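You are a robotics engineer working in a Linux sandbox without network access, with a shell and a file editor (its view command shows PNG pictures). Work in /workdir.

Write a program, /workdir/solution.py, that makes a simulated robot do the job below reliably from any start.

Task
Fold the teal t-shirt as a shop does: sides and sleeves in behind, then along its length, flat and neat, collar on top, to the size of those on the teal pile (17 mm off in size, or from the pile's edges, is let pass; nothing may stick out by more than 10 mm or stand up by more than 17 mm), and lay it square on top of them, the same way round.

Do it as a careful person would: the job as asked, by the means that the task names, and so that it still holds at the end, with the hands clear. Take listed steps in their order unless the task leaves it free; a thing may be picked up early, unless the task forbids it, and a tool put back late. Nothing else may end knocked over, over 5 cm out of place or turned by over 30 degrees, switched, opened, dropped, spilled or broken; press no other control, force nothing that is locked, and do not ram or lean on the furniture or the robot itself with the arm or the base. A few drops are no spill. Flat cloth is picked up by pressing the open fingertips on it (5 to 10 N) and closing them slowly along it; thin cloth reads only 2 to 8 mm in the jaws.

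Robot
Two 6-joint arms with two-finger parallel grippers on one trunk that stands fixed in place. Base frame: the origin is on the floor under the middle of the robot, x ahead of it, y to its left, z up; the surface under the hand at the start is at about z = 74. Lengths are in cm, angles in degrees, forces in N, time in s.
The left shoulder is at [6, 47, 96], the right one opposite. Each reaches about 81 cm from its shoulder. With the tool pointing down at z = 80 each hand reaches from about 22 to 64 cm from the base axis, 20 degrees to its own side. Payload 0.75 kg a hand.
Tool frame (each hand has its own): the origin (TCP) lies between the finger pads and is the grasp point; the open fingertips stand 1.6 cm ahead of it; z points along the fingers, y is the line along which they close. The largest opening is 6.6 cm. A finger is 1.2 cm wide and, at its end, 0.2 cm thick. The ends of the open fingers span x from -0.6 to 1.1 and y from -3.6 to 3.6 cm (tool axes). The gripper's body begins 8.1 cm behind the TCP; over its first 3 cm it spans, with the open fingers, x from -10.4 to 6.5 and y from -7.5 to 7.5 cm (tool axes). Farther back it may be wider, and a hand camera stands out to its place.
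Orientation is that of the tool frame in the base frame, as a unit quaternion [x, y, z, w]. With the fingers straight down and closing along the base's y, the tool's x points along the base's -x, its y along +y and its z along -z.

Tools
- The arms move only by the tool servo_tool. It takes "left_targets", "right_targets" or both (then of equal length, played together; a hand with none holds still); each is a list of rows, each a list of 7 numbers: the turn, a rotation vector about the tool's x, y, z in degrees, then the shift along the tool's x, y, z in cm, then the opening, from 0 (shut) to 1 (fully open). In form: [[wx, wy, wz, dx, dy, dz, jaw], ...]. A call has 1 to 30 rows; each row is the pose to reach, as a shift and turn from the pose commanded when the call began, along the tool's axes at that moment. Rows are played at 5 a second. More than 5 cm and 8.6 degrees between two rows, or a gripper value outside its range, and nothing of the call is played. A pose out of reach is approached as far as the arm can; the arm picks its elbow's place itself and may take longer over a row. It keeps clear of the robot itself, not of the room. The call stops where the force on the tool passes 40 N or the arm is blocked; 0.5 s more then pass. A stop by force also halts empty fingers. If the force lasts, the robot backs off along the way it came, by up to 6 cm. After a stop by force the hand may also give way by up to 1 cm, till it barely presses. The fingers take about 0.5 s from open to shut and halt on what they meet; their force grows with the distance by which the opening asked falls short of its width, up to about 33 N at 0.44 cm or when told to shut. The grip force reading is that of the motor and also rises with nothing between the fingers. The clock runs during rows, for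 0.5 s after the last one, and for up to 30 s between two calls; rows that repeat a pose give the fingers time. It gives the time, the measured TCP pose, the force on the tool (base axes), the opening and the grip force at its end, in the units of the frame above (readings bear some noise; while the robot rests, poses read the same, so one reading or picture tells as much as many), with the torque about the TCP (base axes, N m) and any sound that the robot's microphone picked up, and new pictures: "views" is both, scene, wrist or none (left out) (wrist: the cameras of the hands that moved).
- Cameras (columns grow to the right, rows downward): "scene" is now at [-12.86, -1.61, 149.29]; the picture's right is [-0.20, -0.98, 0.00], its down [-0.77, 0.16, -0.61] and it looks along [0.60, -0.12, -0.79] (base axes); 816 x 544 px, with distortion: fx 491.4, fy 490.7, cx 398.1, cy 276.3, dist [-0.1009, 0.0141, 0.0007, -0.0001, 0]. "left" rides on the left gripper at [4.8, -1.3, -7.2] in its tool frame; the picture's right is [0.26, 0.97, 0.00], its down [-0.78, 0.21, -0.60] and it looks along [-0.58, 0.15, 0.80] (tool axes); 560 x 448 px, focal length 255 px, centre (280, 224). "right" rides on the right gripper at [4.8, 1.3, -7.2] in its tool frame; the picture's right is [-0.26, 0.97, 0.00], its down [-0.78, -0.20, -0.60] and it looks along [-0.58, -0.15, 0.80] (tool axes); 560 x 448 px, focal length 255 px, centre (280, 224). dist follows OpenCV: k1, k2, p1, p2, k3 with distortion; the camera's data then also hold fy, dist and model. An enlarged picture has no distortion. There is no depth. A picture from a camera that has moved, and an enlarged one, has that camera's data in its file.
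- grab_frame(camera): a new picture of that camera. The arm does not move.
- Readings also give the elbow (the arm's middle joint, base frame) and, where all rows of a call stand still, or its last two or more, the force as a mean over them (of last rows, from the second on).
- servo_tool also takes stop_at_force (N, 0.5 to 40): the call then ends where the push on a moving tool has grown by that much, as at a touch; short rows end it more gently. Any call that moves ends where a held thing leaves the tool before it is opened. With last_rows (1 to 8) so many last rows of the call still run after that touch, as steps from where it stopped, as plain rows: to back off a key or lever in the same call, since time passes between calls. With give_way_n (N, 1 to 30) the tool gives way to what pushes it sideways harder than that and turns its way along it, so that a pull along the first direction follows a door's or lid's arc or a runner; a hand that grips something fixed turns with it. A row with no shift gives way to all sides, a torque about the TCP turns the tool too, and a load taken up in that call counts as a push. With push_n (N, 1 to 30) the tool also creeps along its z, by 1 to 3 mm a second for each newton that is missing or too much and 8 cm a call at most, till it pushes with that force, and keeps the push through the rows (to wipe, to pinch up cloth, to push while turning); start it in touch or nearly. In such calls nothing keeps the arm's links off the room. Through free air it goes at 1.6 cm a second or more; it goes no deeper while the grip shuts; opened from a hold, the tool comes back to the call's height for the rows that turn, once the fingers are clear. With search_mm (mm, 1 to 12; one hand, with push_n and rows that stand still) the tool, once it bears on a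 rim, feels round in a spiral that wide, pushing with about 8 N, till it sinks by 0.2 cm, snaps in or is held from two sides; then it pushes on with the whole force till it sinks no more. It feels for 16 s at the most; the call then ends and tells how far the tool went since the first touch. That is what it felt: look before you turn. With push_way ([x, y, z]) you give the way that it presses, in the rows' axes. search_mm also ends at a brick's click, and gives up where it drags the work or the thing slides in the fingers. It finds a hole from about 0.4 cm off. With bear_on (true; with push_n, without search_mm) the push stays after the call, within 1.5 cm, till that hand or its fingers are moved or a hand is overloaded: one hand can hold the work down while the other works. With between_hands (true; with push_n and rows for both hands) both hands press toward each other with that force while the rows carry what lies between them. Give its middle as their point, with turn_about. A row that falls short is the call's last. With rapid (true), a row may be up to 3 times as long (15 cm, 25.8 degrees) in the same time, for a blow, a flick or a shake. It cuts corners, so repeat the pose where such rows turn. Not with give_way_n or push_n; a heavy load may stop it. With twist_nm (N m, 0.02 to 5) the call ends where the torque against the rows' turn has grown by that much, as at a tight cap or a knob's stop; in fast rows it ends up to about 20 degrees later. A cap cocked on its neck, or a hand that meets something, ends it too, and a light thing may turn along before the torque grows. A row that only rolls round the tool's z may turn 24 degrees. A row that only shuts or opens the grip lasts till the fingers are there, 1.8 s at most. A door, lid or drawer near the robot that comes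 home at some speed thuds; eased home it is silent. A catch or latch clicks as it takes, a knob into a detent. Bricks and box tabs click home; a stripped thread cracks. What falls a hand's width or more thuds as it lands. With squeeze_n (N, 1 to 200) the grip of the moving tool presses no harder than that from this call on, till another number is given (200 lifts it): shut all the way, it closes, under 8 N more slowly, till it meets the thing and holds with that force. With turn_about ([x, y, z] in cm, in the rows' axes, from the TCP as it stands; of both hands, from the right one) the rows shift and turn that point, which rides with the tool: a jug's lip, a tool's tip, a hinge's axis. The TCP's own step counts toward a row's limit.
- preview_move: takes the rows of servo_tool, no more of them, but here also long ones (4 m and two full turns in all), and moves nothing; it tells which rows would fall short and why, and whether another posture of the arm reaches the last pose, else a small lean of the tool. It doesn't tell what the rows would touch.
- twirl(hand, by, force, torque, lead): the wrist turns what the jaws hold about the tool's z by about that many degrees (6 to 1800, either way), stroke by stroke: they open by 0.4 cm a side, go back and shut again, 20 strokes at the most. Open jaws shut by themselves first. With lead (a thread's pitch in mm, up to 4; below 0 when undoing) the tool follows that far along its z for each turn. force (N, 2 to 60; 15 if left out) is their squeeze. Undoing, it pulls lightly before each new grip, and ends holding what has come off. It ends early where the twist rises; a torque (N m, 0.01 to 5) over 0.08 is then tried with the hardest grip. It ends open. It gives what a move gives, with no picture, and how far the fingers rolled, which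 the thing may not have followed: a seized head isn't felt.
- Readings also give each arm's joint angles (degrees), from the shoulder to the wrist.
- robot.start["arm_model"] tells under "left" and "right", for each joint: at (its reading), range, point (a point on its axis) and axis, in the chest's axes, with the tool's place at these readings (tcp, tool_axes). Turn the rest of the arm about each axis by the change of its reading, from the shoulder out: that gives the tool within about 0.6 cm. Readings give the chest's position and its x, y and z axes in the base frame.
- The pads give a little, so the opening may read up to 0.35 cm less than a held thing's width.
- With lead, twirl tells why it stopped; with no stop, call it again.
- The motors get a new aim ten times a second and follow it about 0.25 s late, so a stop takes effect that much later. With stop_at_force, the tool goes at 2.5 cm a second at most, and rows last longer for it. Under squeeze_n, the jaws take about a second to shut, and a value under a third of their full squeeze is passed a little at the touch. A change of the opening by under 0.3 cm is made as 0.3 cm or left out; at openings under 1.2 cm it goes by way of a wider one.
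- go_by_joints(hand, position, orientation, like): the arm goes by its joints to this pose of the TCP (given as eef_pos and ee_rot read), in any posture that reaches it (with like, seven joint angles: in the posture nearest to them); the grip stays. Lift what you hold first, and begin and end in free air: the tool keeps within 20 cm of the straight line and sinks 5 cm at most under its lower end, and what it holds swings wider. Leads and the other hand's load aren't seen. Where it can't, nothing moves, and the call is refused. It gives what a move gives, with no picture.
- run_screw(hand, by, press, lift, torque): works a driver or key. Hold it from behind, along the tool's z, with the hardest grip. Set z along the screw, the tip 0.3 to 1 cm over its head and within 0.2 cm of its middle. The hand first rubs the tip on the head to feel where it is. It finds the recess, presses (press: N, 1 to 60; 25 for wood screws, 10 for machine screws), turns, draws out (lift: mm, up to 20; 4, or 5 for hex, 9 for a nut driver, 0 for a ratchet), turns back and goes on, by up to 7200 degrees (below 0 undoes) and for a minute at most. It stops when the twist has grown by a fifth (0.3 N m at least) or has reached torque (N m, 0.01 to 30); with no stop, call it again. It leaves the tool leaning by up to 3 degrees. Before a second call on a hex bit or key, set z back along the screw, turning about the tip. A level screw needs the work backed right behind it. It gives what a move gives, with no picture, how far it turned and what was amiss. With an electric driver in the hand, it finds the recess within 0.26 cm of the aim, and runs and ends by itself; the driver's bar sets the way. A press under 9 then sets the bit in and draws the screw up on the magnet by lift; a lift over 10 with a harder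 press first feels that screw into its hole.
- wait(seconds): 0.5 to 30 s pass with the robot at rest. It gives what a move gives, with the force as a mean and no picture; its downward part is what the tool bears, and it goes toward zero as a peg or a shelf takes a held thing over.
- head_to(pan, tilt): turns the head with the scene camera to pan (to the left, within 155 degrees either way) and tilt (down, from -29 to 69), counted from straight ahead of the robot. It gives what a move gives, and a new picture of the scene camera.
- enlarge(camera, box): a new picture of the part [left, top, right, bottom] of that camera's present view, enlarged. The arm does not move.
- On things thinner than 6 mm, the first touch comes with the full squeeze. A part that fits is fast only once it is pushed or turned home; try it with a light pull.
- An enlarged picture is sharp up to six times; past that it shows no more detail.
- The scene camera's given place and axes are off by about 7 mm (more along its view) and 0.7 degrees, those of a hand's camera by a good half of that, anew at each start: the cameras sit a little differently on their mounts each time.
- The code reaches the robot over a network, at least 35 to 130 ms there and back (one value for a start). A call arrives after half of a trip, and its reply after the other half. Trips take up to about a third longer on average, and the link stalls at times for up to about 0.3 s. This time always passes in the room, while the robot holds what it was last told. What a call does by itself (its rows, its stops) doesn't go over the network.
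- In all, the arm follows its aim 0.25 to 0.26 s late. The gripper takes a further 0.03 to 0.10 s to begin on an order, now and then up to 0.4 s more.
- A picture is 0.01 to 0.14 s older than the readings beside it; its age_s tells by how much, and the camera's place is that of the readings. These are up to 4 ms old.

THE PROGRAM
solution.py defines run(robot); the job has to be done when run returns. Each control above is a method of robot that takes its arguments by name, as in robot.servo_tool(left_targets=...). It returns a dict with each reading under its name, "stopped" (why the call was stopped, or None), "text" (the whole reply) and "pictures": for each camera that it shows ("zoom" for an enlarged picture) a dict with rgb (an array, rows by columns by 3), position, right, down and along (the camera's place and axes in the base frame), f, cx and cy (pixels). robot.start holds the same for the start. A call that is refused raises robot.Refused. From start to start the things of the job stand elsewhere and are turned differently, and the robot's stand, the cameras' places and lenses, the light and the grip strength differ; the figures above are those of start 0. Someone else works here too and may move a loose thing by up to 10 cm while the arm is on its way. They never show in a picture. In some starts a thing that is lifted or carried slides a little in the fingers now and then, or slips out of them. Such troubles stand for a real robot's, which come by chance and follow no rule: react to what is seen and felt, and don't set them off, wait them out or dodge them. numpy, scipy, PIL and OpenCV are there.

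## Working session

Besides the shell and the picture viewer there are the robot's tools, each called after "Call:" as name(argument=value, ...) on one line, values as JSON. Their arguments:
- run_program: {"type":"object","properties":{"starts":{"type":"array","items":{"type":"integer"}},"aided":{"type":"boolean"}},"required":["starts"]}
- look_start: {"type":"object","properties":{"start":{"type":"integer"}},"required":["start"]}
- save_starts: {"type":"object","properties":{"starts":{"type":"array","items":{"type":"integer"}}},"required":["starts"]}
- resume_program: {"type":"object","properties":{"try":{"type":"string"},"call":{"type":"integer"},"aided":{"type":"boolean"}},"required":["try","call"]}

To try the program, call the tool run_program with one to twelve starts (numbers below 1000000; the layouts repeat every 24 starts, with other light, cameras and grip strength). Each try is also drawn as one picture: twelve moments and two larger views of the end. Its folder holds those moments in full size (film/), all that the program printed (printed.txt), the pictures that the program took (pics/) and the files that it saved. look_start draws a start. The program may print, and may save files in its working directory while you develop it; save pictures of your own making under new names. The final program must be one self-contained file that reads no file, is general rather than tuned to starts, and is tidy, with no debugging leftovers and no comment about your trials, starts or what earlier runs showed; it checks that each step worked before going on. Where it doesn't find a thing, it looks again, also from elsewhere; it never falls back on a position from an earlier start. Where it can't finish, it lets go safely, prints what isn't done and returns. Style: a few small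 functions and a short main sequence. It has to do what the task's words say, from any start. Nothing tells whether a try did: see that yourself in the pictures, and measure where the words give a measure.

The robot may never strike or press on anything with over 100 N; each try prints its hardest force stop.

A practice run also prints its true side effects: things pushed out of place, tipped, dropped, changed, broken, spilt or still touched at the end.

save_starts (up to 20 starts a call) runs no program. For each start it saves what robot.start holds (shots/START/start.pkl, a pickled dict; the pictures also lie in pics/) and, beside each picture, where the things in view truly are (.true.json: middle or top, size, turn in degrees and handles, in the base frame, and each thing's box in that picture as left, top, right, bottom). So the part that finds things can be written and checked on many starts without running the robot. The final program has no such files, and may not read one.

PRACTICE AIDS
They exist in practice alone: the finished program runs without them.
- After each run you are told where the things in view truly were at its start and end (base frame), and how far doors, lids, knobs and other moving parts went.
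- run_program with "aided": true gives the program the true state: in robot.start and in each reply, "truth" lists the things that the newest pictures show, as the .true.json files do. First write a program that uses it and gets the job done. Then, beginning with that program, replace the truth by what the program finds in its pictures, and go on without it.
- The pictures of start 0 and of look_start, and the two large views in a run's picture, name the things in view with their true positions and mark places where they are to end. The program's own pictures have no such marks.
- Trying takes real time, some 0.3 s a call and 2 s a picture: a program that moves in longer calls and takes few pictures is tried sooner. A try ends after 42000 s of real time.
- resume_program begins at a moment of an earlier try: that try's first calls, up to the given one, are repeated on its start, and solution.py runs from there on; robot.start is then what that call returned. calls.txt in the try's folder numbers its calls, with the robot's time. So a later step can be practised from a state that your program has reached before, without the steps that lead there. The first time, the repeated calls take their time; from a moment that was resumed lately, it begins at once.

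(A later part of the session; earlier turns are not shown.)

View /workdir/tmp/a.jpg

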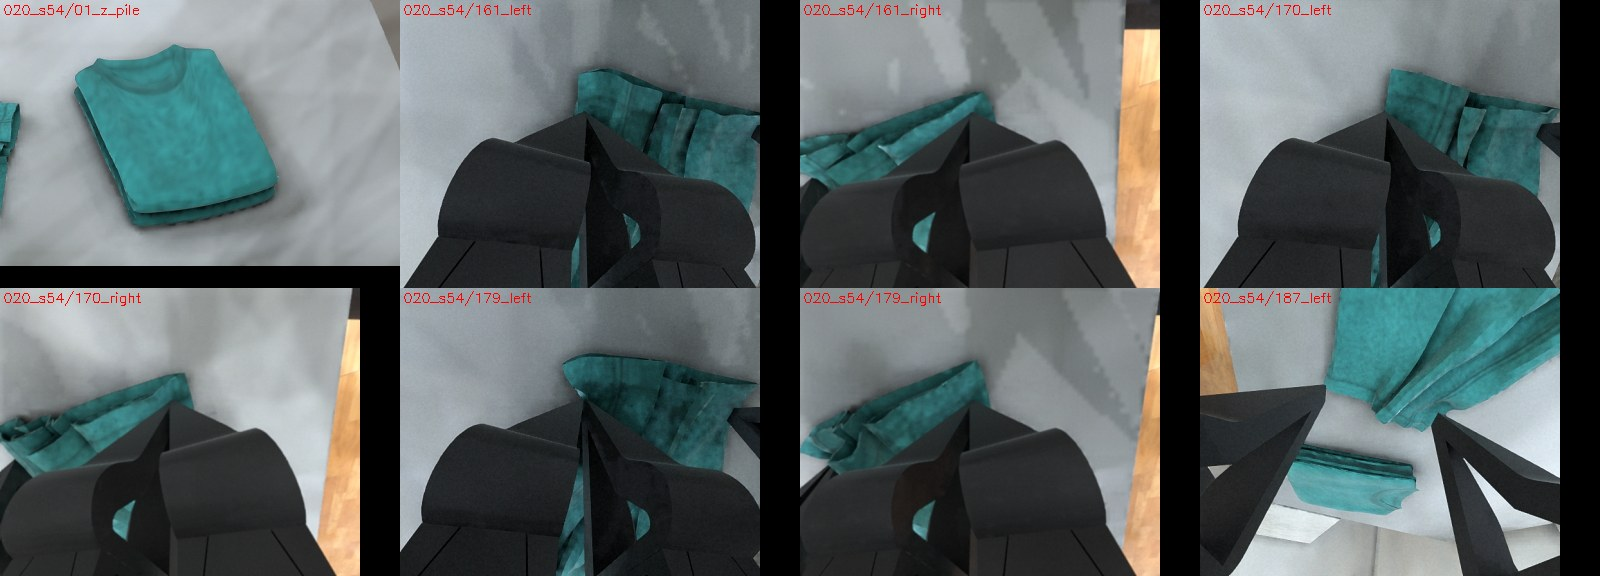

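```bash
cd /workdir && ls -la . dev runs | head -120
```

```text
.:
total 44
drwxr-xr-x  8 agent agent 4096 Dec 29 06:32 .
drwxr-xr-x 22 root  root  4096 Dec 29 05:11 ..
drwxr-xr-x  3 agent agent 4096 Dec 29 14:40 dev
drwxr-xr-x  2 agent agent 4096 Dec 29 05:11 pics
drwxr-xr-x 78 agent agent 4096 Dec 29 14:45 runs
drwxr-xr-x 32 agent agent 4096 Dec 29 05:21 shots
-rw-r--r--  1 agent agent 3953 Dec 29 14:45 solution.py
drwxr-xr-x  3 agent agent 4096 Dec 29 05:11 start0
drwxr-xr-x 16 agent agent 4096 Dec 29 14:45 tmp

dev:
total 200
drwxr-xr-x 3 agent agent  4096 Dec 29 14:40 .
drwxr-xr-x 8 agent agent  4096 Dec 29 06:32 ..
drwxr-xr-x 2 agent agent  4096 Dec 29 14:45 __pycache__
-rw-r--r-- 1 agent agent  3126 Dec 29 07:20 b3.py
-rw-r--r-- 1 agent agent  7613 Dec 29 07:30 b4.py
-rw-r--r-- 1 agent agent 10102 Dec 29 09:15 b5.py
-rw-r--r-- 1 agent agent 13269 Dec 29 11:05 b6.py
-rw-r--r-- 1 agent agent 28196 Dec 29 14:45 core.py
-rw-r--r-- 1 agent agent 19579 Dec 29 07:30 core_b4.py
-rw-r--r-- 1 agent agent 22697 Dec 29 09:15 core_b5.py
-rw-r--r-- 1 agent agent 23127 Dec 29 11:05 core_b6.py
-rw-r--r-- 1 agent agent  1087 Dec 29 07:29 dry4.py
-rw-r--r-- 1 agent agent  1209 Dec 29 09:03 dry5.py
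-rw-r--r-- 1 agent agent  1881 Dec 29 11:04 dry6.py
-rw-r--r-- 1 agent agent  1313 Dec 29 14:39 drye.py
-rw-r--r-- 1 agent agent  2699 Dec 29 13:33 e1.py
-rw-r--r-- 1 agent agent  3953 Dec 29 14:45 e4.py
-rw-r--r-- 1 agent agent  2773 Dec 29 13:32 fake.py
-rw-r--r-- 1 agent agent  1481 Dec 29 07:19 gridview.py
-rw-r--r-- 1 agent agent  1310 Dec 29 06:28 hooks.py
-rw-r--r-- 1 agent agent  1354 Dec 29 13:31 ik.py
-rw-r--r-- 1 agent agent  4698 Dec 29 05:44 lib0.py
-rw-r--r-- 1 agent agent   809 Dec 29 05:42 mont.py

runs:
total 312
drwxr-xr-x 78 agent agent 4096 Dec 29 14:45 .
drwxr-xr-x  8 agent agent 4096 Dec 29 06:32 ..
drwxr-xr-x  3 agent agent 4096 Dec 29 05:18 002_start1
drwxr-xr-x  4 agent agent 4096 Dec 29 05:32 004_start0
drwxr-xr-x  4 agent agent 4096 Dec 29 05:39 005_start0
drwxr-xr-x  4 agent agent 4096 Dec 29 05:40 005_start24
drwxr-xr-x  4 agent agent 4096 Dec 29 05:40 005_start48
drwxr-xr-x  4 agent agent 4096 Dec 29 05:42 005_start72
drwxr-xr-x  4 agent agent 4096 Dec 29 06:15 006_start0
drwxr-xr-x  4 agent agent 4096 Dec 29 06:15 006_start1
drwxr-xr-x  4 agent agent 4096 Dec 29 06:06 006_start10
drwxr-xr-x  4 agent agent 4096 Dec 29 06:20 006_start11
drwxr-xr-x  4 agent agent 4096 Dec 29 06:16 006_start16
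drwxr-xr-x  4 agent agent 4096 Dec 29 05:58 006_start17
drwxr-xr-x  4 agent agent 4096 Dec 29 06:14 006_start2
drwxr-xr-x  4 agent agent 4096 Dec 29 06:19 006_start3
drwxr-xr-x  4 agent agent 4096 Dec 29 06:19 006_start4
drwxr-xr-x  4 agent agent 4096 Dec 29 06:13 006_start5
drwxr-xr-x  4 agent agent 4096 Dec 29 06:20 006_start7
drwxr-xr-x  4 agent agent 4096 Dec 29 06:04 006_start8
drwxr-xr-x  4 agent agent 4096 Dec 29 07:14 007_start0
drwxr-xr-x  4 agent agent 4096 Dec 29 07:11 007_start1
drwxr-xr-x  4 agent agent 4096 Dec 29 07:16 007_start10
drwxr-xr-x  4 agent agent 4096 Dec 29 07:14 007_start11
drwxr-xr-x  4 agent agent 4096 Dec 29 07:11 007_start2
drwxr-xr-x  4 agent agent 4096 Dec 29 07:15 007_start3
drwxr-xr-x  4 agent agent 4096 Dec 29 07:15 007_start4
drwxr-xr-x  4 agent agent 4096 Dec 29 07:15 007_start5
drwxr-xr-x  4 agent agent 4096 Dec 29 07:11 007_start6
drwxr-xr-x  4 agent agent 4096 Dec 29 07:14 007_start7
drwxr-xr-x  4 agent agent 4096 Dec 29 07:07 007_start8
drwxr-xr-x  4 agent agent 4096 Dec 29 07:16 007_start9
drwxr-xr-x  3 agent agent 4096 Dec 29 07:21 008_start3
drwxr-xr-x  3 agent agent 4096 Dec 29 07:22 009_start4
drwxr-xr-x  4 agent agent 4096 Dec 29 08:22 010_start24
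drwxr-xr-x  4 agent agent 4096 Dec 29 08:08 010_start25
drwxr-xr-x  4 agent agent 4096 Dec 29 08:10 010_start26
drwxr-xr-x  4 agent agent 4096 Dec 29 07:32 010_start27
drwxr-xr-x  4 agent agent 4096 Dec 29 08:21 010_start28
drwxr-xr-x  4 agent agent 4096 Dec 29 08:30 010_start29
drwxr-xr-x  4 agent agent 4096 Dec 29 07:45 010_start30
drwxr-xr-x  4 agent agent 4096 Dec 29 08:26 010_start31
drwxr-xr-x  4 agent agent 4096 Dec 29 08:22 010_start32
drwxr-xr-x  4 agent agent 4096 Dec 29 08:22 010_start33
drwxr-xr-x  4 agent agent 4096 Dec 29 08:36 010_start34
drwxr-xr-x  4 agent agent 4096 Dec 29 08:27 010_start35
drwxr-xr-x  4 agent agent 4096 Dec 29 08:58 011_start0
drwxr-xr-x  4 agent agent 4096 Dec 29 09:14 012_start0
drwxr-xr-x  4 agent agent 4096 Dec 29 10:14 013_start36
drwxr-xr-x  4 agent agent 4096 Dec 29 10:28 013_start37
drwxr-xr-x  4 agent agent 4096 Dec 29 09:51 013_start38
drwxr-xr-x  4 agent agent 4096 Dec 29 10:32 013_start39
drwxr-xr-x  4 agent agent 4096 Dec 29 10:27 013_start40
drwxr-xr-x  4 agent agent 4096 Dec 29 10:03 013_start41
drwxr-xr-x  4 agent agent 4096 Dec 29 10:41 013_start42
drwxr-xr-x  4 agent agent 4096 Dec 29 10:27 013_start43
drwxr-xr-x  4 agent agent 4096 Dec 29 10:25 013_start44
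drwxr-xr-x  4 agent agent 4096 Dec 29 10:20 013_start45
drwxr-xr-x  4 agent agent 4096 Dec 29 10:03 013_start46
drwxr-xr-x  4 agent agent 4096 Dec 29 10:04 013_start47
drwxr-xr-x  4 agent agent 4096 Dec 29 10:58 014_start0
drwxr-xr-x  4 agent agent 4096 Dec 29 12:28 015_start50
drwxr-xr-x  4 agent agent 4096 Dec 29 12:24 015_start51
drwxr-xr-x  4 agent agent 4096 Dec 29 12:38 015_start52
drwxr-xr-x  4 agent agent 4096 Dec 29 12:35 015_start53
drwxr-xr-x  4 agent agent 4096 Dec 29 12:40 015_start54
drwxr-xr-x  4 agent agent 4096 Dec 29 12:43 015_start55
drwxr-xr-x  4 agent agent 4096 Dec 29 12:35 015_start56
drwxr-xr-x  4 agent agent 4096 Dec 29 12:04 015_start57
drwxr-xr-x  4 agent agent 4096 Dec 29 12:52 015_start58
drwxr-xr-x  4 agent agent 4096 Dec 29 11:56 015_start59
drwxr-xr-x  4 agent agent 4096 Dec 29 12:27 015_start60
drwxr-xr-x  4 agent agent 4096 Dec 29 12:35 015_start61
drwxr-xr-x  4 agent agent 4096 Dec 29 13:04 016_start0
drwxr-xr-x  4 agent agent 4096 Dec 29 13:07 017_start0
drwxr-xr-x  4 agent agent 4096 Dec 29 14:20 018_start54
drwxr-xr-x  4 agent agent 4096 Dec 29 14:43 019_start54
drwxr-xr-x  4 agent agent 4096 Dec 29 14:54 020_start54
```

```bash
cd /workdir && cat dev/core.py
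```

```text
import cv2
import numpy as np
from scipy.ndimage import map_coordinates
from scipy.optimize import least_squares
from scipy.spatial.transform import Rotation

TABLE = 74.0
SHOULDER = {"left": np.array([6.0, 47.0, 96.0]), "right": np.array([6.0, -47.0, 96.0])}
PARK = {"left": (24, 64, 112), "right": (24, -64, 112)}
HAND, TIP, JAW, REACH, FAST = 20.0, 1.6, 6.6, 58.5, 9.0
SCALE, FAR, NEAR, LEFT, RIGHT = 10, 92, 18, 66, -70
UP = np.array([0.0, 0.0, 1.0])


def log(*a):
    pass


def dump(*a):
    pass


class Trouble(Exception):
    """A step did not work out."""


# ---------------------------------------------------------------- geometry

def norm(v):
    return np.linalg.norm(v, axis=-1)


def unit(v):
    return np.asarray(v, float) / (norm(v) + 1e-9)


def way(degrees):
    return np.array([np.cos(np.radians(degrees)), np.sin(np.radians(degrees))])


def angle(v):
    return np.degrees(np.arctan2(v[1], v[0]))


def wrap(degrees, period=360):
    return (degrees + period / 2) % period - period / 2


def at(xy, height):
    return np.array([xy[0], xy[1], TABLE + height])


def turn(axis, degrees):
    return Rotation.from_rotvec(np.asarray(axis, float) * degrees, degrees=True).as_matrix()


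def tool(yaw, lean=0.0):
    """Fingers down, closing across the direction yaw and leaning toward it."""
    return turn(UP, yaw) @ turn([0, -1, 0], lean) @ np.diag([-1.0, 1.0, -1.0])


def bearing(hand, p):
    return angle(np.asarray(p)[:2] - SHOULDER[hand][:2])


def within_reach(hand, tip, R):
    """The pose nearest to the one asked for that the arm reaches, by leaning the tool outward."""
    out = tip - SHOULDER[hand]
    far = min(norm(out), REACH + HAND + TIP - 0.3)
    out = unit(out)
    need = np.arccos(np.clip((far ** 2 + (HAND + TIP) ** 2 - REACH ** 2) / (2 * far * (HAND + TIP)), -1, 1))
    excess = np.arccos(np.clip(out @ R[:, 2], -1, 1)) - need
    if excess > 0:
        R = turn(unit(np.cross(R[:, 2], out)), np.degrees(excess)) @ R
    return SHOULDER[hand] + far * out, R


def leg(hand, start, goal):
    """The poses from one waypoint to the next, as a function of the fraction covered."""
    p, (q, Q) = start[0], within_reach(hand, np.asarray(goal[0], float), goal[1])
    R, Q = turn(UP, -bearing(hand, p)) @ start[1], turn(UP, -bearing(hand, q)) @ Q
    spin = Rotation.from_matrix(R.T @ Q).as_rotvec(degrees=True)

    def pose(t):
        place = p + (q - p) * t
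        return *within_reach(hand, place, turn(UP, bearing(hand, place)) @ R @ turn(spin, t)), goal[2]
    return pose


def give(hand, place, force):
    """How far the soft joints yield to a force on the fingertips."""
    out = np.append(place[:2] - SHOULDER[hand][:2], 0)
    axes = np.array([unit(out), np.cross(UP, unit(out)), UP])
    return axes @ force * [1 / 12, out @ out / 18000, out @ out / 40000] @ axes


def tilted(R, toward, degrees):
    """The orientation with the wrist leaning toward a direction, so that the fingers trail."""
    return turn(np.append(way(toward + 90), 0), degrees) @ R


def pinch_pose(hand, xy, out, tilt=0.0, facing=None):
    """A reachable orientation that closes nearly along the direction out, and the direction that it gets.

    The fingertips are level but for the tilt, which lowers the one on that side."""
    options = []
    for yaw in bearing(hand, xy) + np.arange(-88, 89, 2):
        closing = out + wrap(yaw + 90 - out, 180)
        for lean in range(0, 46, 2):
            R = tilted(tool(yaw, lean), closing, tilt)
            if norm(at(xy, 0) - (HAND + TIP) * R[:, 2] - SHOULDER[hand]) < REACH - 0.4:
                backward = facing is not None and abs(wrap(closing + facing - yaw)) > 90
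                options.append((abs(closing - out) + lean + 4 * max(0, lean - 28), R @ turn(UP, 180 * backward), closing))
                break
    if not options:
        raise Trouble("the cloth is out of reach")
    return min(options, key=lambda o: o[0])[1:]


# -------------------------------------------------------------------- arms

class Arms:
    """Moves the fingertips along waypoints (place, orientation, opening) in the base frame."""

    def __init__(self, robot):
        self.robot, self.reply = robot, robot.start
        self.offset = {h: np.zeros(3) for h in SHOULDER}
        self.aim = {h: (*self.pose(h), float(self.opening(h) > 1.5)) for h in SHOULDER}
        self.astray, self.closing = set(), {}

    def pose(self, hand):
        R = Rotation.from_quat(self.reply[hand + "_ee_rot"]).as_matrix()
        return self.reply[hand + "_eef_pos"] + TIP * R[:, 2] + self.offset[hand], R

    def place(self, hand):
        return self.aim[hand][0][:2]

    def opening(self, hand):
        return self.reply[hand + "_opening"]

    def holds(self, hand):
        return self.aim[hand][2] == 0 and self.opening(hand) > 0.06

    def sample(self, paths, step):
        """Rows along the waypoints, each as long as the step and the servo allow."""
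        rows, ts, most = [self.aim], np.linspace(0, 1, 41), max(7.6, 1.7 * step)
        for goals in zip(*paths.values()):
            legs = {h: leg(h, rows[-1][h], goal) for h, goal in zip(paths, goals)}
            cost = np.max([[max(norm(q - TIP * Q[:, 2] - p + TIP * R[:, 2]) / step,
                                np.degrees(Rotation.from_matrix(R.T @ Q).magnitude()) / most)
                            for (p, R, _), (q, Q, _) in zip(poses, poses[1:])]
                           for poses in ([pose(t) for t in ts] for pose in legs.values())], 0)
            spent = np.append(0, np.cumsum(cost + 1e-9))
            for t in np.interp(np.linspace(0, spent[-1], int(np.ceil(spent[-1])) + 1)[1:], spent, ts):
                rows.append({h: pose(t) for h, pose in legs.items()})
        return rows[1:]

    def move(self, paths, step=4.4, **options):
        """Plays the paths together; tells whether they ran to their end."""
        rows = self.sample(paths, step)
        for i in range(0, len(rows), 30):
            targets = {}
            for h in paths:
                p, R, _ = self.aim[h]
                targets[h + "_targets"] = [
                    [*Rotation.from_matrix(R.T @ Q).as_rotvec(degrees=True).tolist(),
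                     *(R.T @ (q - TIP * Q[:, 2] - p + TIP * R[:, 2])).tolist(), float(jaw)]
                    for q, Q, jaw in (row[h] for row in rows[i:i + 30])]
            self.reply = self.robot.servo_tool(**targets, rapid=step > 4.5, **options)
            self.aim.update(rows[i:i + 30][-1])
            log("move", self, paths)
            if self.reply["stopped"] or "short by" in self.reply["text"]:
                missed = any(norm(self.pose(h)[0] - self.aim[h][0]) > 4 for h in paths)
                self.aim.update({h: (*self.pose(h), self.aim[h][2]) for h in paths})
                self.astray.update(paths)
                if self.reply["stopped"] or missed:
                    return False
        return True

    def shifted(self, hand, by, jaw=None):
        p, R, now = self.aim[hand]
        return p + by, R, now if jaw is None else jaw

    def settle(self, *hands):
        """Makes up for the distance by which the hands trail their aims."""
        self.move({h: [self.shifted(h, np.clip(self.aim[h][0] - self.pose(h)[0], -1.5, 1.5) * [1, 1, 0])]
                   for h in hands})

    def park(self, *hands):
        """Takes the open hands out of the picture, by the joints where the aim is no longer known."""
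        home = {h: (np.array(PARK[h], float), tool(bearing(h, PARK[h])), 1) for h in hands}
        rise = {h: (at(self.place(h), max(self.aim[h][0][2] - TABLE, 18)), self.aim[h][1], 1) for h in hands}
        self.move({h: [rise[h], home[h]] for h in hands}, step=FAST)
        for h in self.astray & set(hands):
            p, R, _ = home[h]
            try:
                self.reply = self.robot.go_by_joints(hand=h, position=(p - TIP * R[:, 2] - self.offset[h]).tolist(),
                                                     orientation=Rotation.from_matrix(R).as_quat().tolist())
            except self.robot.Refused as e:
                log("REFUSED", e)
                continue
            self.aim[h] = home[h]
            self.astray.discard(h)

    def press(self, poses, force=7.0):
        """Sets the fingertips down at each hand's waypoint and presses them on with about that force."""
        self.move({h: [(at(self.place(h), max(self.aim[h][0][2] - TABLE, 14)), self.aim[h][1], jaw),
                       (p + 13 * UP, R, jaw), (p + 8 * UP, R, jaw)] for h, (p, R, jaw) in poses.items()}, step=FAST)
        self.move({h: [(p + height * UP, R, jaw) for height in (4.5, 2.6, 1.8)] for h, (p, R, jaw) in poses.items()})
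        soft = {h: give(h, p, UP)[2] for h, (p, _, _) in poses.items()}
        lag = {h: np.clip(self.pose(h)[0] - self.aim[h][0], [-2, -2, -2], [2, 2, 0.9]) for h in poses}
        self.move({h: [(p - lag[h] - force * soft[h] * UP, R, jaw)] for h, (p, R, jaw) in poses.items()}, step=1.8)
        for _ in range(2):
            lack = {h: force - self.reply[h + "_ft_force"][2] for h in poses}
            light = {h: [self.shifted(h, -(0.2 + min(lack[h], 6) * soft[h]) * UP)] for h in poses if lack[h] > 2.5}
            if light:
                self.move(light)

    def pinch(self, spots, opening=4.6, floor=0.0):
        """Pinches the cloth up between fingers that close on each hand's (place, direction)."""
        poses = {}
        for h, (xy, closing) in spots.items():
            R, self.closing[h] = pinch_pose(h, xy, closing)
            poses[h] = at(xy, floor + 0.25 + 1.1 * norm(R[:2, 2])), R, opening / JAW
        self.press(poses)
        self.move({h: [self.shifted(h, 0, 0)] for h in spots})
        return self.raise_grip({h: pose[0] for h, pose in poses.items()})

    def gather(self, spots, opening=4.8, tilt=3.0, floor=0.0, facing={}):
        """Takes all layers of an edge: a finger pins each hand's place, the other sweeps in from its direction."""
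        poses, ends = {}, {}
        for h, (xy, out) in spots.items():
            R, self.closing[h] = pinch_pose(h, xy + way(out) * opening / 2, out, tilt, facing.get(h))
            low = floor + 0.15 + 1.1 * abs(R[2, 0])
            half = opening / 2 * R[:, 1] * np.sign(R[:2, 1] @ way(out))
            poses[h], ends[h] = (at(xy + half[:2], low - half[2]), R, opening / JAW), at(xy, low)
        self.press(poses)
        self.move({h: [self.shifted(h, (ends[h] - poses[h][0]) * [t, t, t / 2] - give(h, ends[h], 9 * np.append(
            way(self.closing[h]), 0)), opening / JAW * jaw) for t, jaw in ((0.2, 0.9), (0.55, 0.6), (0.9, 0.28), (1, 0))]
            for h in spots})
        return self.raise_grip(ends)

    def raise_grip(self, places):
        self.move({h: [(p + height * UP, self.aim[h][1], 0) for height in (1.0, 2.5)] for h, p in places.items()},
                  views="wrist")
        return all(self.holds(h) for h in places)

    def release(self, *hands, toward=None, stroke=3.0):
        """Lets go and leaves; a held edge is stroked over in the direction given for its hand."""
        on = {h: np.append(way(toward[h]), 0) if h in (toward or {}) else np.zeros(3) for h in hands}
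        self.move({h: [self.shifted(h, by, 0.45) for by in (0, 0.1 * on[h], stroke / 2 * on[h], stroke * on[h] + UP,
                                                          stroke * on[h] + 5 * UP)] for h in hands})
        self.park(*hands)

    def upright(self, hand, xy, spin=0.0, toward=0.0, lean=0.0):
        """The hand's orientation at xy, turned by spin, and leaning toward a direction as far as it may."""
        yaw, ahead = angle(self.aim[hand][1][:2, 1]) - 90 + spin, bearing(hand, xy)
        lean = np.clip(min(norm(xy - SHOULDER[hand][:2]) / 2.2, 2.8 * (xy[0] - 25)), 0, lean)
        return tilted(tool(ahead + np.clip(wrap(yaw - ahead), -155, 155)), toward, lean)


# ------------------------------------------------------------------ camera

def project(picture, points):
    seen = (np.asarray(points, float) - picture["position"]) @ np.array(
        [picture["right"], picture["down"], picture["along"]]).T
    x, y = seen[..., 0] / seen[..., 2], seen[..., 1] / seen[..., 2]
    k1, k2 = picture.get("dist", (0, 0))[:2]
    r = x * x + y * y
    gain = picture["f"] * (1 + k1 * r + k2 * r * r)
    return np.stack([gain * x + picture["cx"], gain * y + picture["cy"]], -1)


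def corrected(picture, error):
    axes = np.array([picture["right"], picture["down"], picture["along"]])
    right, down, along = Rotation.from_rotvec(error[:3], degrees=True).as_matrix() @ axes
    return dict(picture, position=picture["position"] + error[3:6] @ axes, right=right, down=down, along=along)


def teal(rgb):
    r, g, b = cv2.GaussianBlur(rgb, (3, 3), 0).astype(np.float32).transpose(2, 0, 1)
    return ((g + b) * 0.39 - r > 4) & (b > 0.7 * g) & (b < 1.25 * g)


def to_table(pixels):
    return np.array([FAR, LEFT]) - np.asarray(pixels, float)[..., ::-1] / SCALE


def to_map(xy):
    return (np.array([FAR, LEFT]) - np.asarray(xy, float))[..., ::-1] * SCALE


def find_fingertips(picture, tips):
    """The pixels of both open fingertips, near where they are expected."""
    rgb = cv2.GaussianBlur(picture["rgb"], (3, 3), 0)
    grey = rgb.max(2)
    body = np.percentile(grey[~teal(rgb)], 8)
    dark = (grey < body + 0.4 * (np.percentile(grey, 90) - body)) & ~teal(rgb)
    dark = cv2.morphologyEx(dark.astype(np.uint8), cv2.MORPH_OPEN, np.ones((2, 2)))
    _, labels, stats, _ = cv2.connectedComponentsWithStats(dark)
    points = np.argwhere(np.isin(labels, np.flatnonzero(stats[:, 4] > 1500)[1:]))[:, ::-1].astype(float)
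    expected = project(picture, tips)
    gap = expected[1] - expected[0]
    down = unit(project(picture, tips[0] - UP) - expected[0])
    u, v = np.linalg.solve(np.array([gap, down]).T, (points - expected[0]).T)
    best = None
    for shift in np.arange(-0.5, 0.5, 0.01):
        sides = [np.flatnonzero((np.abs(u - k - shift) < 0.04) & (v < 0.7 * norm(gap))) for k in (0, 1)]
        if all(len(s) for s in sides):
            ends = [s[v[s] > v[s].max() - 2.5] for s in sides]
            depth = min(v[e].mean() for e in ends) + 0.3 * max(v[e].mean() for e in ends)
            if best is None or depth > best[0]:
                best = depth, np.array([points[e].mean(0) for e in ends])


class Eye:
    """The head camera, matched to the arms by looking at their fingertips."""

    def __init__(self, robot):
        self.robot, self.error = robot, np.zeros(12)
        self.first = robot.head_to(pan=0, tilt=50)
        self.scene = self.first["pictures"]["scene"]

    def picture(self, points):
        pixels = project(corrected(self.scene, self.error), points)
        box = np.clip([pixels.min(0), pixels.max(0)], 0, self.scene["rgb"].shape[1::-1]).ravel()
        reply = self.robot.enlarge(camera="scene", box=box.tolist())
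        self.reply = reply
        return corrected(reply["pictures"]["zoom"], self.error)

    def from_above(self, x=(22, 88), y=(-62, 62), height=0.3):
        """The table as seen from straight above, SCALE pixels to the centimetre."""
        picture = self.picture([at((a, b), 0) for a in x for b in y])
        xy = to_table(np.stack(np.meshgrid(np.arange((LEFT - RIGHT) * SCALE), np.arange((FAR - NEAR) * SCALE)), -1))
        pixels = project(picture, np.dstack([xy, np.full(xy.shape[:2], TABLE + height)])).astype(np.float32)
        return cv2.remap(picture["rgb"], pixels[..., 0], pixels[..., 1], cv2.INTER_LINEAR)

    def calibrate(self, arms):
        sights = []
        for hand, places in (("left", [(33, 42), (60, 44), (52, 19), (33, 9)]),
                             ("right", [(31, 0), (56, -24), (38, -38)])):
            for xy in places:
                R = tool(angle(np.subtract(xy, self.scene["position"][:2])))
                arms.move({hand: [(at(xy, 14), R, 1), (at(xy, 9), R, 1), (at(xy, 9), R, 1)]})
                p, R = arms.pose(hand)
                tips = np.array([p + R @ [0.9, side * (arms.opening(hand) / 2 + 0.1), 0] for side in (-1, 1)])
                picture = self.picture([p + [a, b, 0] for a in (-5, 5) for b in (-9, 9)])
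                found = find_fingertips(picture, tips)
                if found is not None:
                    sights.append((hand, tips, picture, found))
            arms.park(hand)

        def misfit(e):
            gaps = [(project(corrected(picture, e), tips + (e[6:9] if hand == "left" else e[9:])) - found).ravel()
                    * 90 / picture["f"] / 0.2 for hand, tips, picture, found in sights]
            return np.concatenate(gaps + [e / np.repeat([1.5, 1.5, 0.4, 0.4], 3)])

        if len(sights) < 4:
            raise Trouble("the fingertips cannot be seen")
        self.error = least_squares(misfit, self.error, loss="soft_l1").x
        dump("cal", sights, self.error, misfit(self.error))
        for hand, offset in (("left", self.error[6:9]), ("right", self.error[9:])):
            arms.offset[hand] = offset * [1, 1, 0]
            arms.aim[hand] = arms.shifted(hand, arms.offset[hand])


def outlines(mask, least=60):
    mask = cv2.morphologyEx(mask.astype(np.uint8), cv2.MORPH_OPEN, np.ones((5, 5)))
    found = cv2.findContours(mask, cv2.RETR_EXTERNAL, cv2.CHAIN_APPROX_NONE)[0]
    return [to_table(c[:, 0]) for c in sorted(found, key=cv2.contourArea, reverse=True)
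            if cv2.contourArea(c) > least * SCALE ** 2]


def area(outline):
    return cv2.contourArea(np.float32(outline))


def filled(outline, grow=0.0):
    mask = np.zeros(((FAR - NEAR) * SCALE, (LEFT - RIGHT) * SCALE), np.uint8)
    pixels = [np.int32(np.round(to_map(outline)))]
    cv2.fillPoly(mask, pixels, 1)
    if grow:
        cv2.polylines(mask, pixels, True, 1, int(2 * grow * SCALE))
    return mask > 0


def squareness(outline):
    return area(outline) / np.prod(cv2.minAreaRect(np.float32(outline))[1])


def pieces(mask):
    """The outlines of the teal things, even where two of them touch."""
    parts = outlines(mask, 150)
    if len(parts) == 1:
        mask = filled(parts[0])
        depth = cv2.distanceTransform(mask.astype(np.uint8), cv2.DIST_L2, 5)
        for core in np.arange(1, 9, 0.25):
            cores = outlines(depth > core * SCALE, 2)
            if len(cores) > 1:
                a, b = (cv2.distanceTransform(np.uint8(~filled(c)), cv2.DIST_L2, 5) for c in cores[:2])
                parts = outlines(mask & (a < b))[:1] + outlines(mask & (a > b))[:1]
                break
    return parts


def inward(outline, point):
    return unit(outline[norm(outline - point) < 4.5].mean(0) - point)


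def corner_spot(outline, point, inset=1.9):
    into = inward(outline, point)
    return point + inset * into, angle(into)


# ------------------------------------------------------------------- shirt

HALF = np.array([(0, -1.0), (2.8, -0.7), (5, 0), (6, -1.1), (14, -3.7), (20, -7.2), (25.2, -10.6), (19.8, -19.3),
                 (16.4, -17.7), (16.3, -43.5), (0, -43.5)])
FOLDED = np.array([(0, -1.15), (2.8, -0.75), (4.95, 0), (5.8, -0.9), (8.85, -1.9), (9, -21.8), (0, -21.8)])
WIDTH, LENGTH, PILE = 18.6, 22.4, 4.2


def along(half, step=0.5):
    """Evenly spaced points round a shape given by its right half, and its outward normals there."""
    polygon, points, normals = np.vstack([half, half[-2:0:-1] * [-1, 1]]), [], []
    for a, b in zip(polygon, np.roll(polygon, -1, 0)):
        count = max(1, int(norm(b - a) / step))
        points.extend(a + (b - a) * (np.arange(count)[:, None] + 0.5) / count)
        normals.extend([way(angle(b - a) + 90)] * count)
    return np.array(points), np.array(normals)


EDGE, NORMALS = along(HALF)
YOKE = (EDGE[:, 1] > -9) & (EDGE[:, 0] > -8) & (EDGE[:, 0] < 14)
SLEEVE = (EDGE[:, 1] > -19.4) & (EDGE[:, 0] > 16.5) & (NORMALS[:, 0] > 0)
CORNER = norm(EDGE - HALF[-2]) < 10


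class Frame:
    """Places on a flat thing: across it to the right, and along it toward its collar."""

    def __init__(self, origin, heading):
        self.origin, self.heading = np.array(origin, float), heading
        self.axes = np.array([way(heading - 90), way(heading)])

    def __call__(self, *place):
        return self.origin + np.squeeze(place) @ self.axes

    def local(self, xy):
        return (xy - self.origin) @ self.axes.T


def edge_distance(outline):
    """Distance from the outline, negative inside, as a function of places on the table."""
    mask = np.uint8(filled(outline))
    field = (cv2.distanceTransform(1 - mask, cv2.DIST_L2, 5) - cv2.distanceTransform(mask, cv2.DIST_L2, 5)) / SCALE
    return lambda xy: map_coordinates(field, np.moveaxis(to_map(xy), -1, 0)[::-1], order=1, mode="nearest")


def refit(outline, frame, points, normals):
    """The frame moved so that these points of the shape lie on the outline, and which of them then do."""
    distance = edge_distance(outline)

    def gaps(frame):
        place, out = frame(points), 0.5 * normals @ frame.axes
        return np.where(distance(place + out) - distance(place - out) > 0.6, distance(place), 9)

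    for slack in (2.5, 1.5, 1.0):
        near = points[np.abs(gaps(frame)) < slack]
        if len(near) > 5:
            start = np.array([*frame.origin, frame.heading])
            best = least_squares(lambda v: np.append(distance(Frame(v[:2], v[2])(near)), 0.1 * (v - start)), start,
                                 loss="soft_l1", f_scale=0.3, diff_step=1e-3).x
            frame = Frame(best[:2], best[2])
    return frame, np.abs(gaps(frame)) < 0.9


def match(outline, part, guess, shift, spin):
    """The frame near the guess in which this part of the shirt's edge follows the outline, and the share that does."""
    points, normals, distance = EDGE[part], NORMALS[part], edge_distance(outline)
    anchor = points[norm(points - points.mean(0)).argmin()]
    away = norm(outline[::4] - guess(anchor))
    places, best = outline[::4][away < max(shift, away.min() + 1)], (np.inf,)
    for heading in guess.heading + np.arange(-spin, spin + 1, 3):
        frame = Frame((0, 0), heading)
        cost = sum(np.minimum(abs(distance(places[:, None] + frame(points - depth * normals - anchor)) + depth), 1.2)
                   for depth in (0, 1.2)).mean(1)
        if cost.min() < best[0]:
            best = cost.min(), Frame(places[cost.argmin()] - frame(anchor), heading)
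    frame, on_edge = refit(outline, best[1], points, normals)
    return frame, on_edge.mean()


def seams(view):
    """How much darker than its surroundings each pixel is."""
    grey = np.log(view[..., 1:].mean(2).astype(np.float32) + 5)
    return cv2.GaussianBlur(grey, (0, 0), 4) - cv2.GaussianBlur(grey, (0, 0), 1.2)


def neckline(view, frame):
    """How clearly the deep neckline of the front shows."""
    t = np.linspace(-0.95, 0.95, 40)
    arc, dark = np.stack([6 * np.sin(t), -1.2 - 5.8 * np.cos(t)], -1), seams(view)
    return max(np.median(map_coordinates(dark, to_map(frame(arc + [a, b])).T[::-1], order=1))
               for a in np.arange(-0.8, 0.9, 0.2) for b in np.arange(-1, 1.1, 0.1))


def rim(local, across):
    """How far a shape reaches forward at these places across it."""
    return np.array([max(local[abs(local[:, 0] - u) < 0.3, 1], default=0) for u in across])


def rectangle(outline, heading=None):
    """The middle of a folded shirt, headed as near to the heading as it lies, or else toward its collar's notch."""
    middle, _, side = cv2.minAreaRect(np.float32(outline))
    if heading is not None:
        return Frame(middle, heading + wrap(side - heading, 90))

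    def notch(frame):
        ends = rim(frame.local(outline), np.arange(-7, 7.1, 0.5))
        return min(ends[:9].max(), ends[-9:].max()) - ends[10:19].min()
    return max((Frame(middle, side + 90 * k) for k in range(4)), key=notch)


def top_of_pile(outline, frame, camera):
    """The middle of the pile's top, from the edges behind which the camera sees only the table."""
    points, normals = along(FOLDED, 0.25)
    frame = Frame(frame(0, frame.local(outline)[:, 1].max()), frame.heading)
    away = np.sum((frame(points) - camera[:2]) * (normals @ frame.axes), 1)
    seen = (away > -12) & (points[:, 1] > -20)
    frame, _ = refit(outline, frame, points[seen], normals[seen])
    return Frame(frame(0, -10.9), frame.heading)


# -------------------------------------------------------------------- pile

def pushing_pose(xy, toward, facing):
    """The right hand's waypoint for a push: leaning back, so that the flare of the fingers stands upright."""
    lean = np.clip(3 * (xy[0] - 27) / max(way(toward)[0], 0.1), 0, 18)
    return *within_reach("right", at(xy, 1.3), tilted(tool(toward + facing), toward + 180, lean)), 0.85


def plan_push(pile, goal):
    """The way of the fingertips for the push that brings the pile nearest to the goal, and where it then lies."""
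    way_to, spin, plans = goal.origin - pile.origin, wrap(goal.heading - pile.heading), []
    for side, depth in enumerate([LENGTH / 2, WIDTH / 2] * 2):
        push = pile.heading + 90 * side
        for turned in (0, spin / 2, np.clip(spin, -45, 45)):
            across, ahead = Frame((0, 0), push + turned / 2).local(way_to)
            ahead = max(ahead, abs(turned) / 3.5, 1.0)
            across = np.clip(across, -0.2 * ahead, 0.2 * ahead)
            offset = np.clip((68 * np.radians(turned) - depth * across) / ahead, -4.5, 4.5)
            stages = [Frame(Frame(pile.origin, push + t * turned / 2)(t * across, t * ahead), push + t * turned)
                      for t in np.linspace(0, 1, 5)]
            tips = [(f(offset, -depth - back), f.heading) for f, back in
                    zip([stages[0], *stages, stages[-1]], [3, 0, 0, 0, 0, 0, 2.5])]
            facing = 180 * (abs(wrap(tips[3][1] - bearing("right", tips[3][0]))) > 90)
            path = [pushing_pose(xy, heading, facing) for xy, heading in tips]
            end = Frame(stages[-1].origin, pile.heading + turned)
            if all(norm(xy - SHOULDER["right"][:2]) < 70 and xy[0] > 25 for xy, _ in tips) and end.origin[0] > 35:
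                plans.append((norm(end.origin - goal.origin) + abs(spin - turned) / 5, path, end))
    if not plans:
        raise Trouble("the pile is out of reach")
    return min(plans, key=lambda plan: plan[0])[1:]


def find_pile(eye, guess):
    """The pile's middle and heading, and its outline, near where it is expected."""
    mask = teal(eye.from_above(height=PILE / 2))
    for outline in sorted(outlines(mask, 300), key=lambda o: norm(o.mean(0) - guess.origin))[:1]:
        if area(outline) < 620 and squareness(outline) > 0.8:
            return rectangle(outline, guess.heading), outline
    raise Trouble("the pile cannot be made out")


def slide_pile(arms, eye, pile, goal, slack):
    """Pushes the pile to the goal."""
    for _ in range(7):
        pile, _ = find_pile(eye, pile)
        log("pile", pile.origin, pile.heading)
        if norm(pile.origin - goal.origin) < slack and abs(wrap(pile.heading - goal.heading)) < 4 * slack:
            return pile
        path, pile = plan_push(pile, goal)
        log("expect", pile.origin, pile.heading)
        p, R, jaw = path[0]
        arms.move({"right": [(p + 14 * UP, R, jaw), (p + 5 * UP, R, jaw)]}, step=FAST)
        arms.move({"right": path[:-1]}, step=2.5)
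        arms.move({"right": path[-1:]})
        arms.park("right")
    raise Trouble("the pile does not go to its place")


def side_hold(out, side, facing, pitch, roll):
    """A hand at the side edge of a strip: fingers pitched down and inward, and rolled as the held end turns over."""
    return tilted(tool(out + facing), out, 90 - pitch) @ turn(UP, -side * roll)


def fetch_pile(arms, eye, pile):
    """Slides the pile to where both hands reach it; a far one goes round by the right, where it can be got behind."""
    x, heading = np.clip(pile.origin[0], 39, 41.5), np.clip(pile.heading, 0, 15)
    if pile.origin[0] > 45:
        y = min(pile.origin[1], 30 - 1.15 * pile.origin[0])
        pile = slide_pile(arms, eye, pile, Frame((pile.origin[0] - 1, y), np.clip(pile.heading, -20, 0)), 4.5)
        pile = slide_pile(arms, eye, pile, Frame((x, max(y, -30)), pile.heading), 4)
    return slide_pile(arms, eye, pile, Frame((x, -20), heading), 2.2)
```

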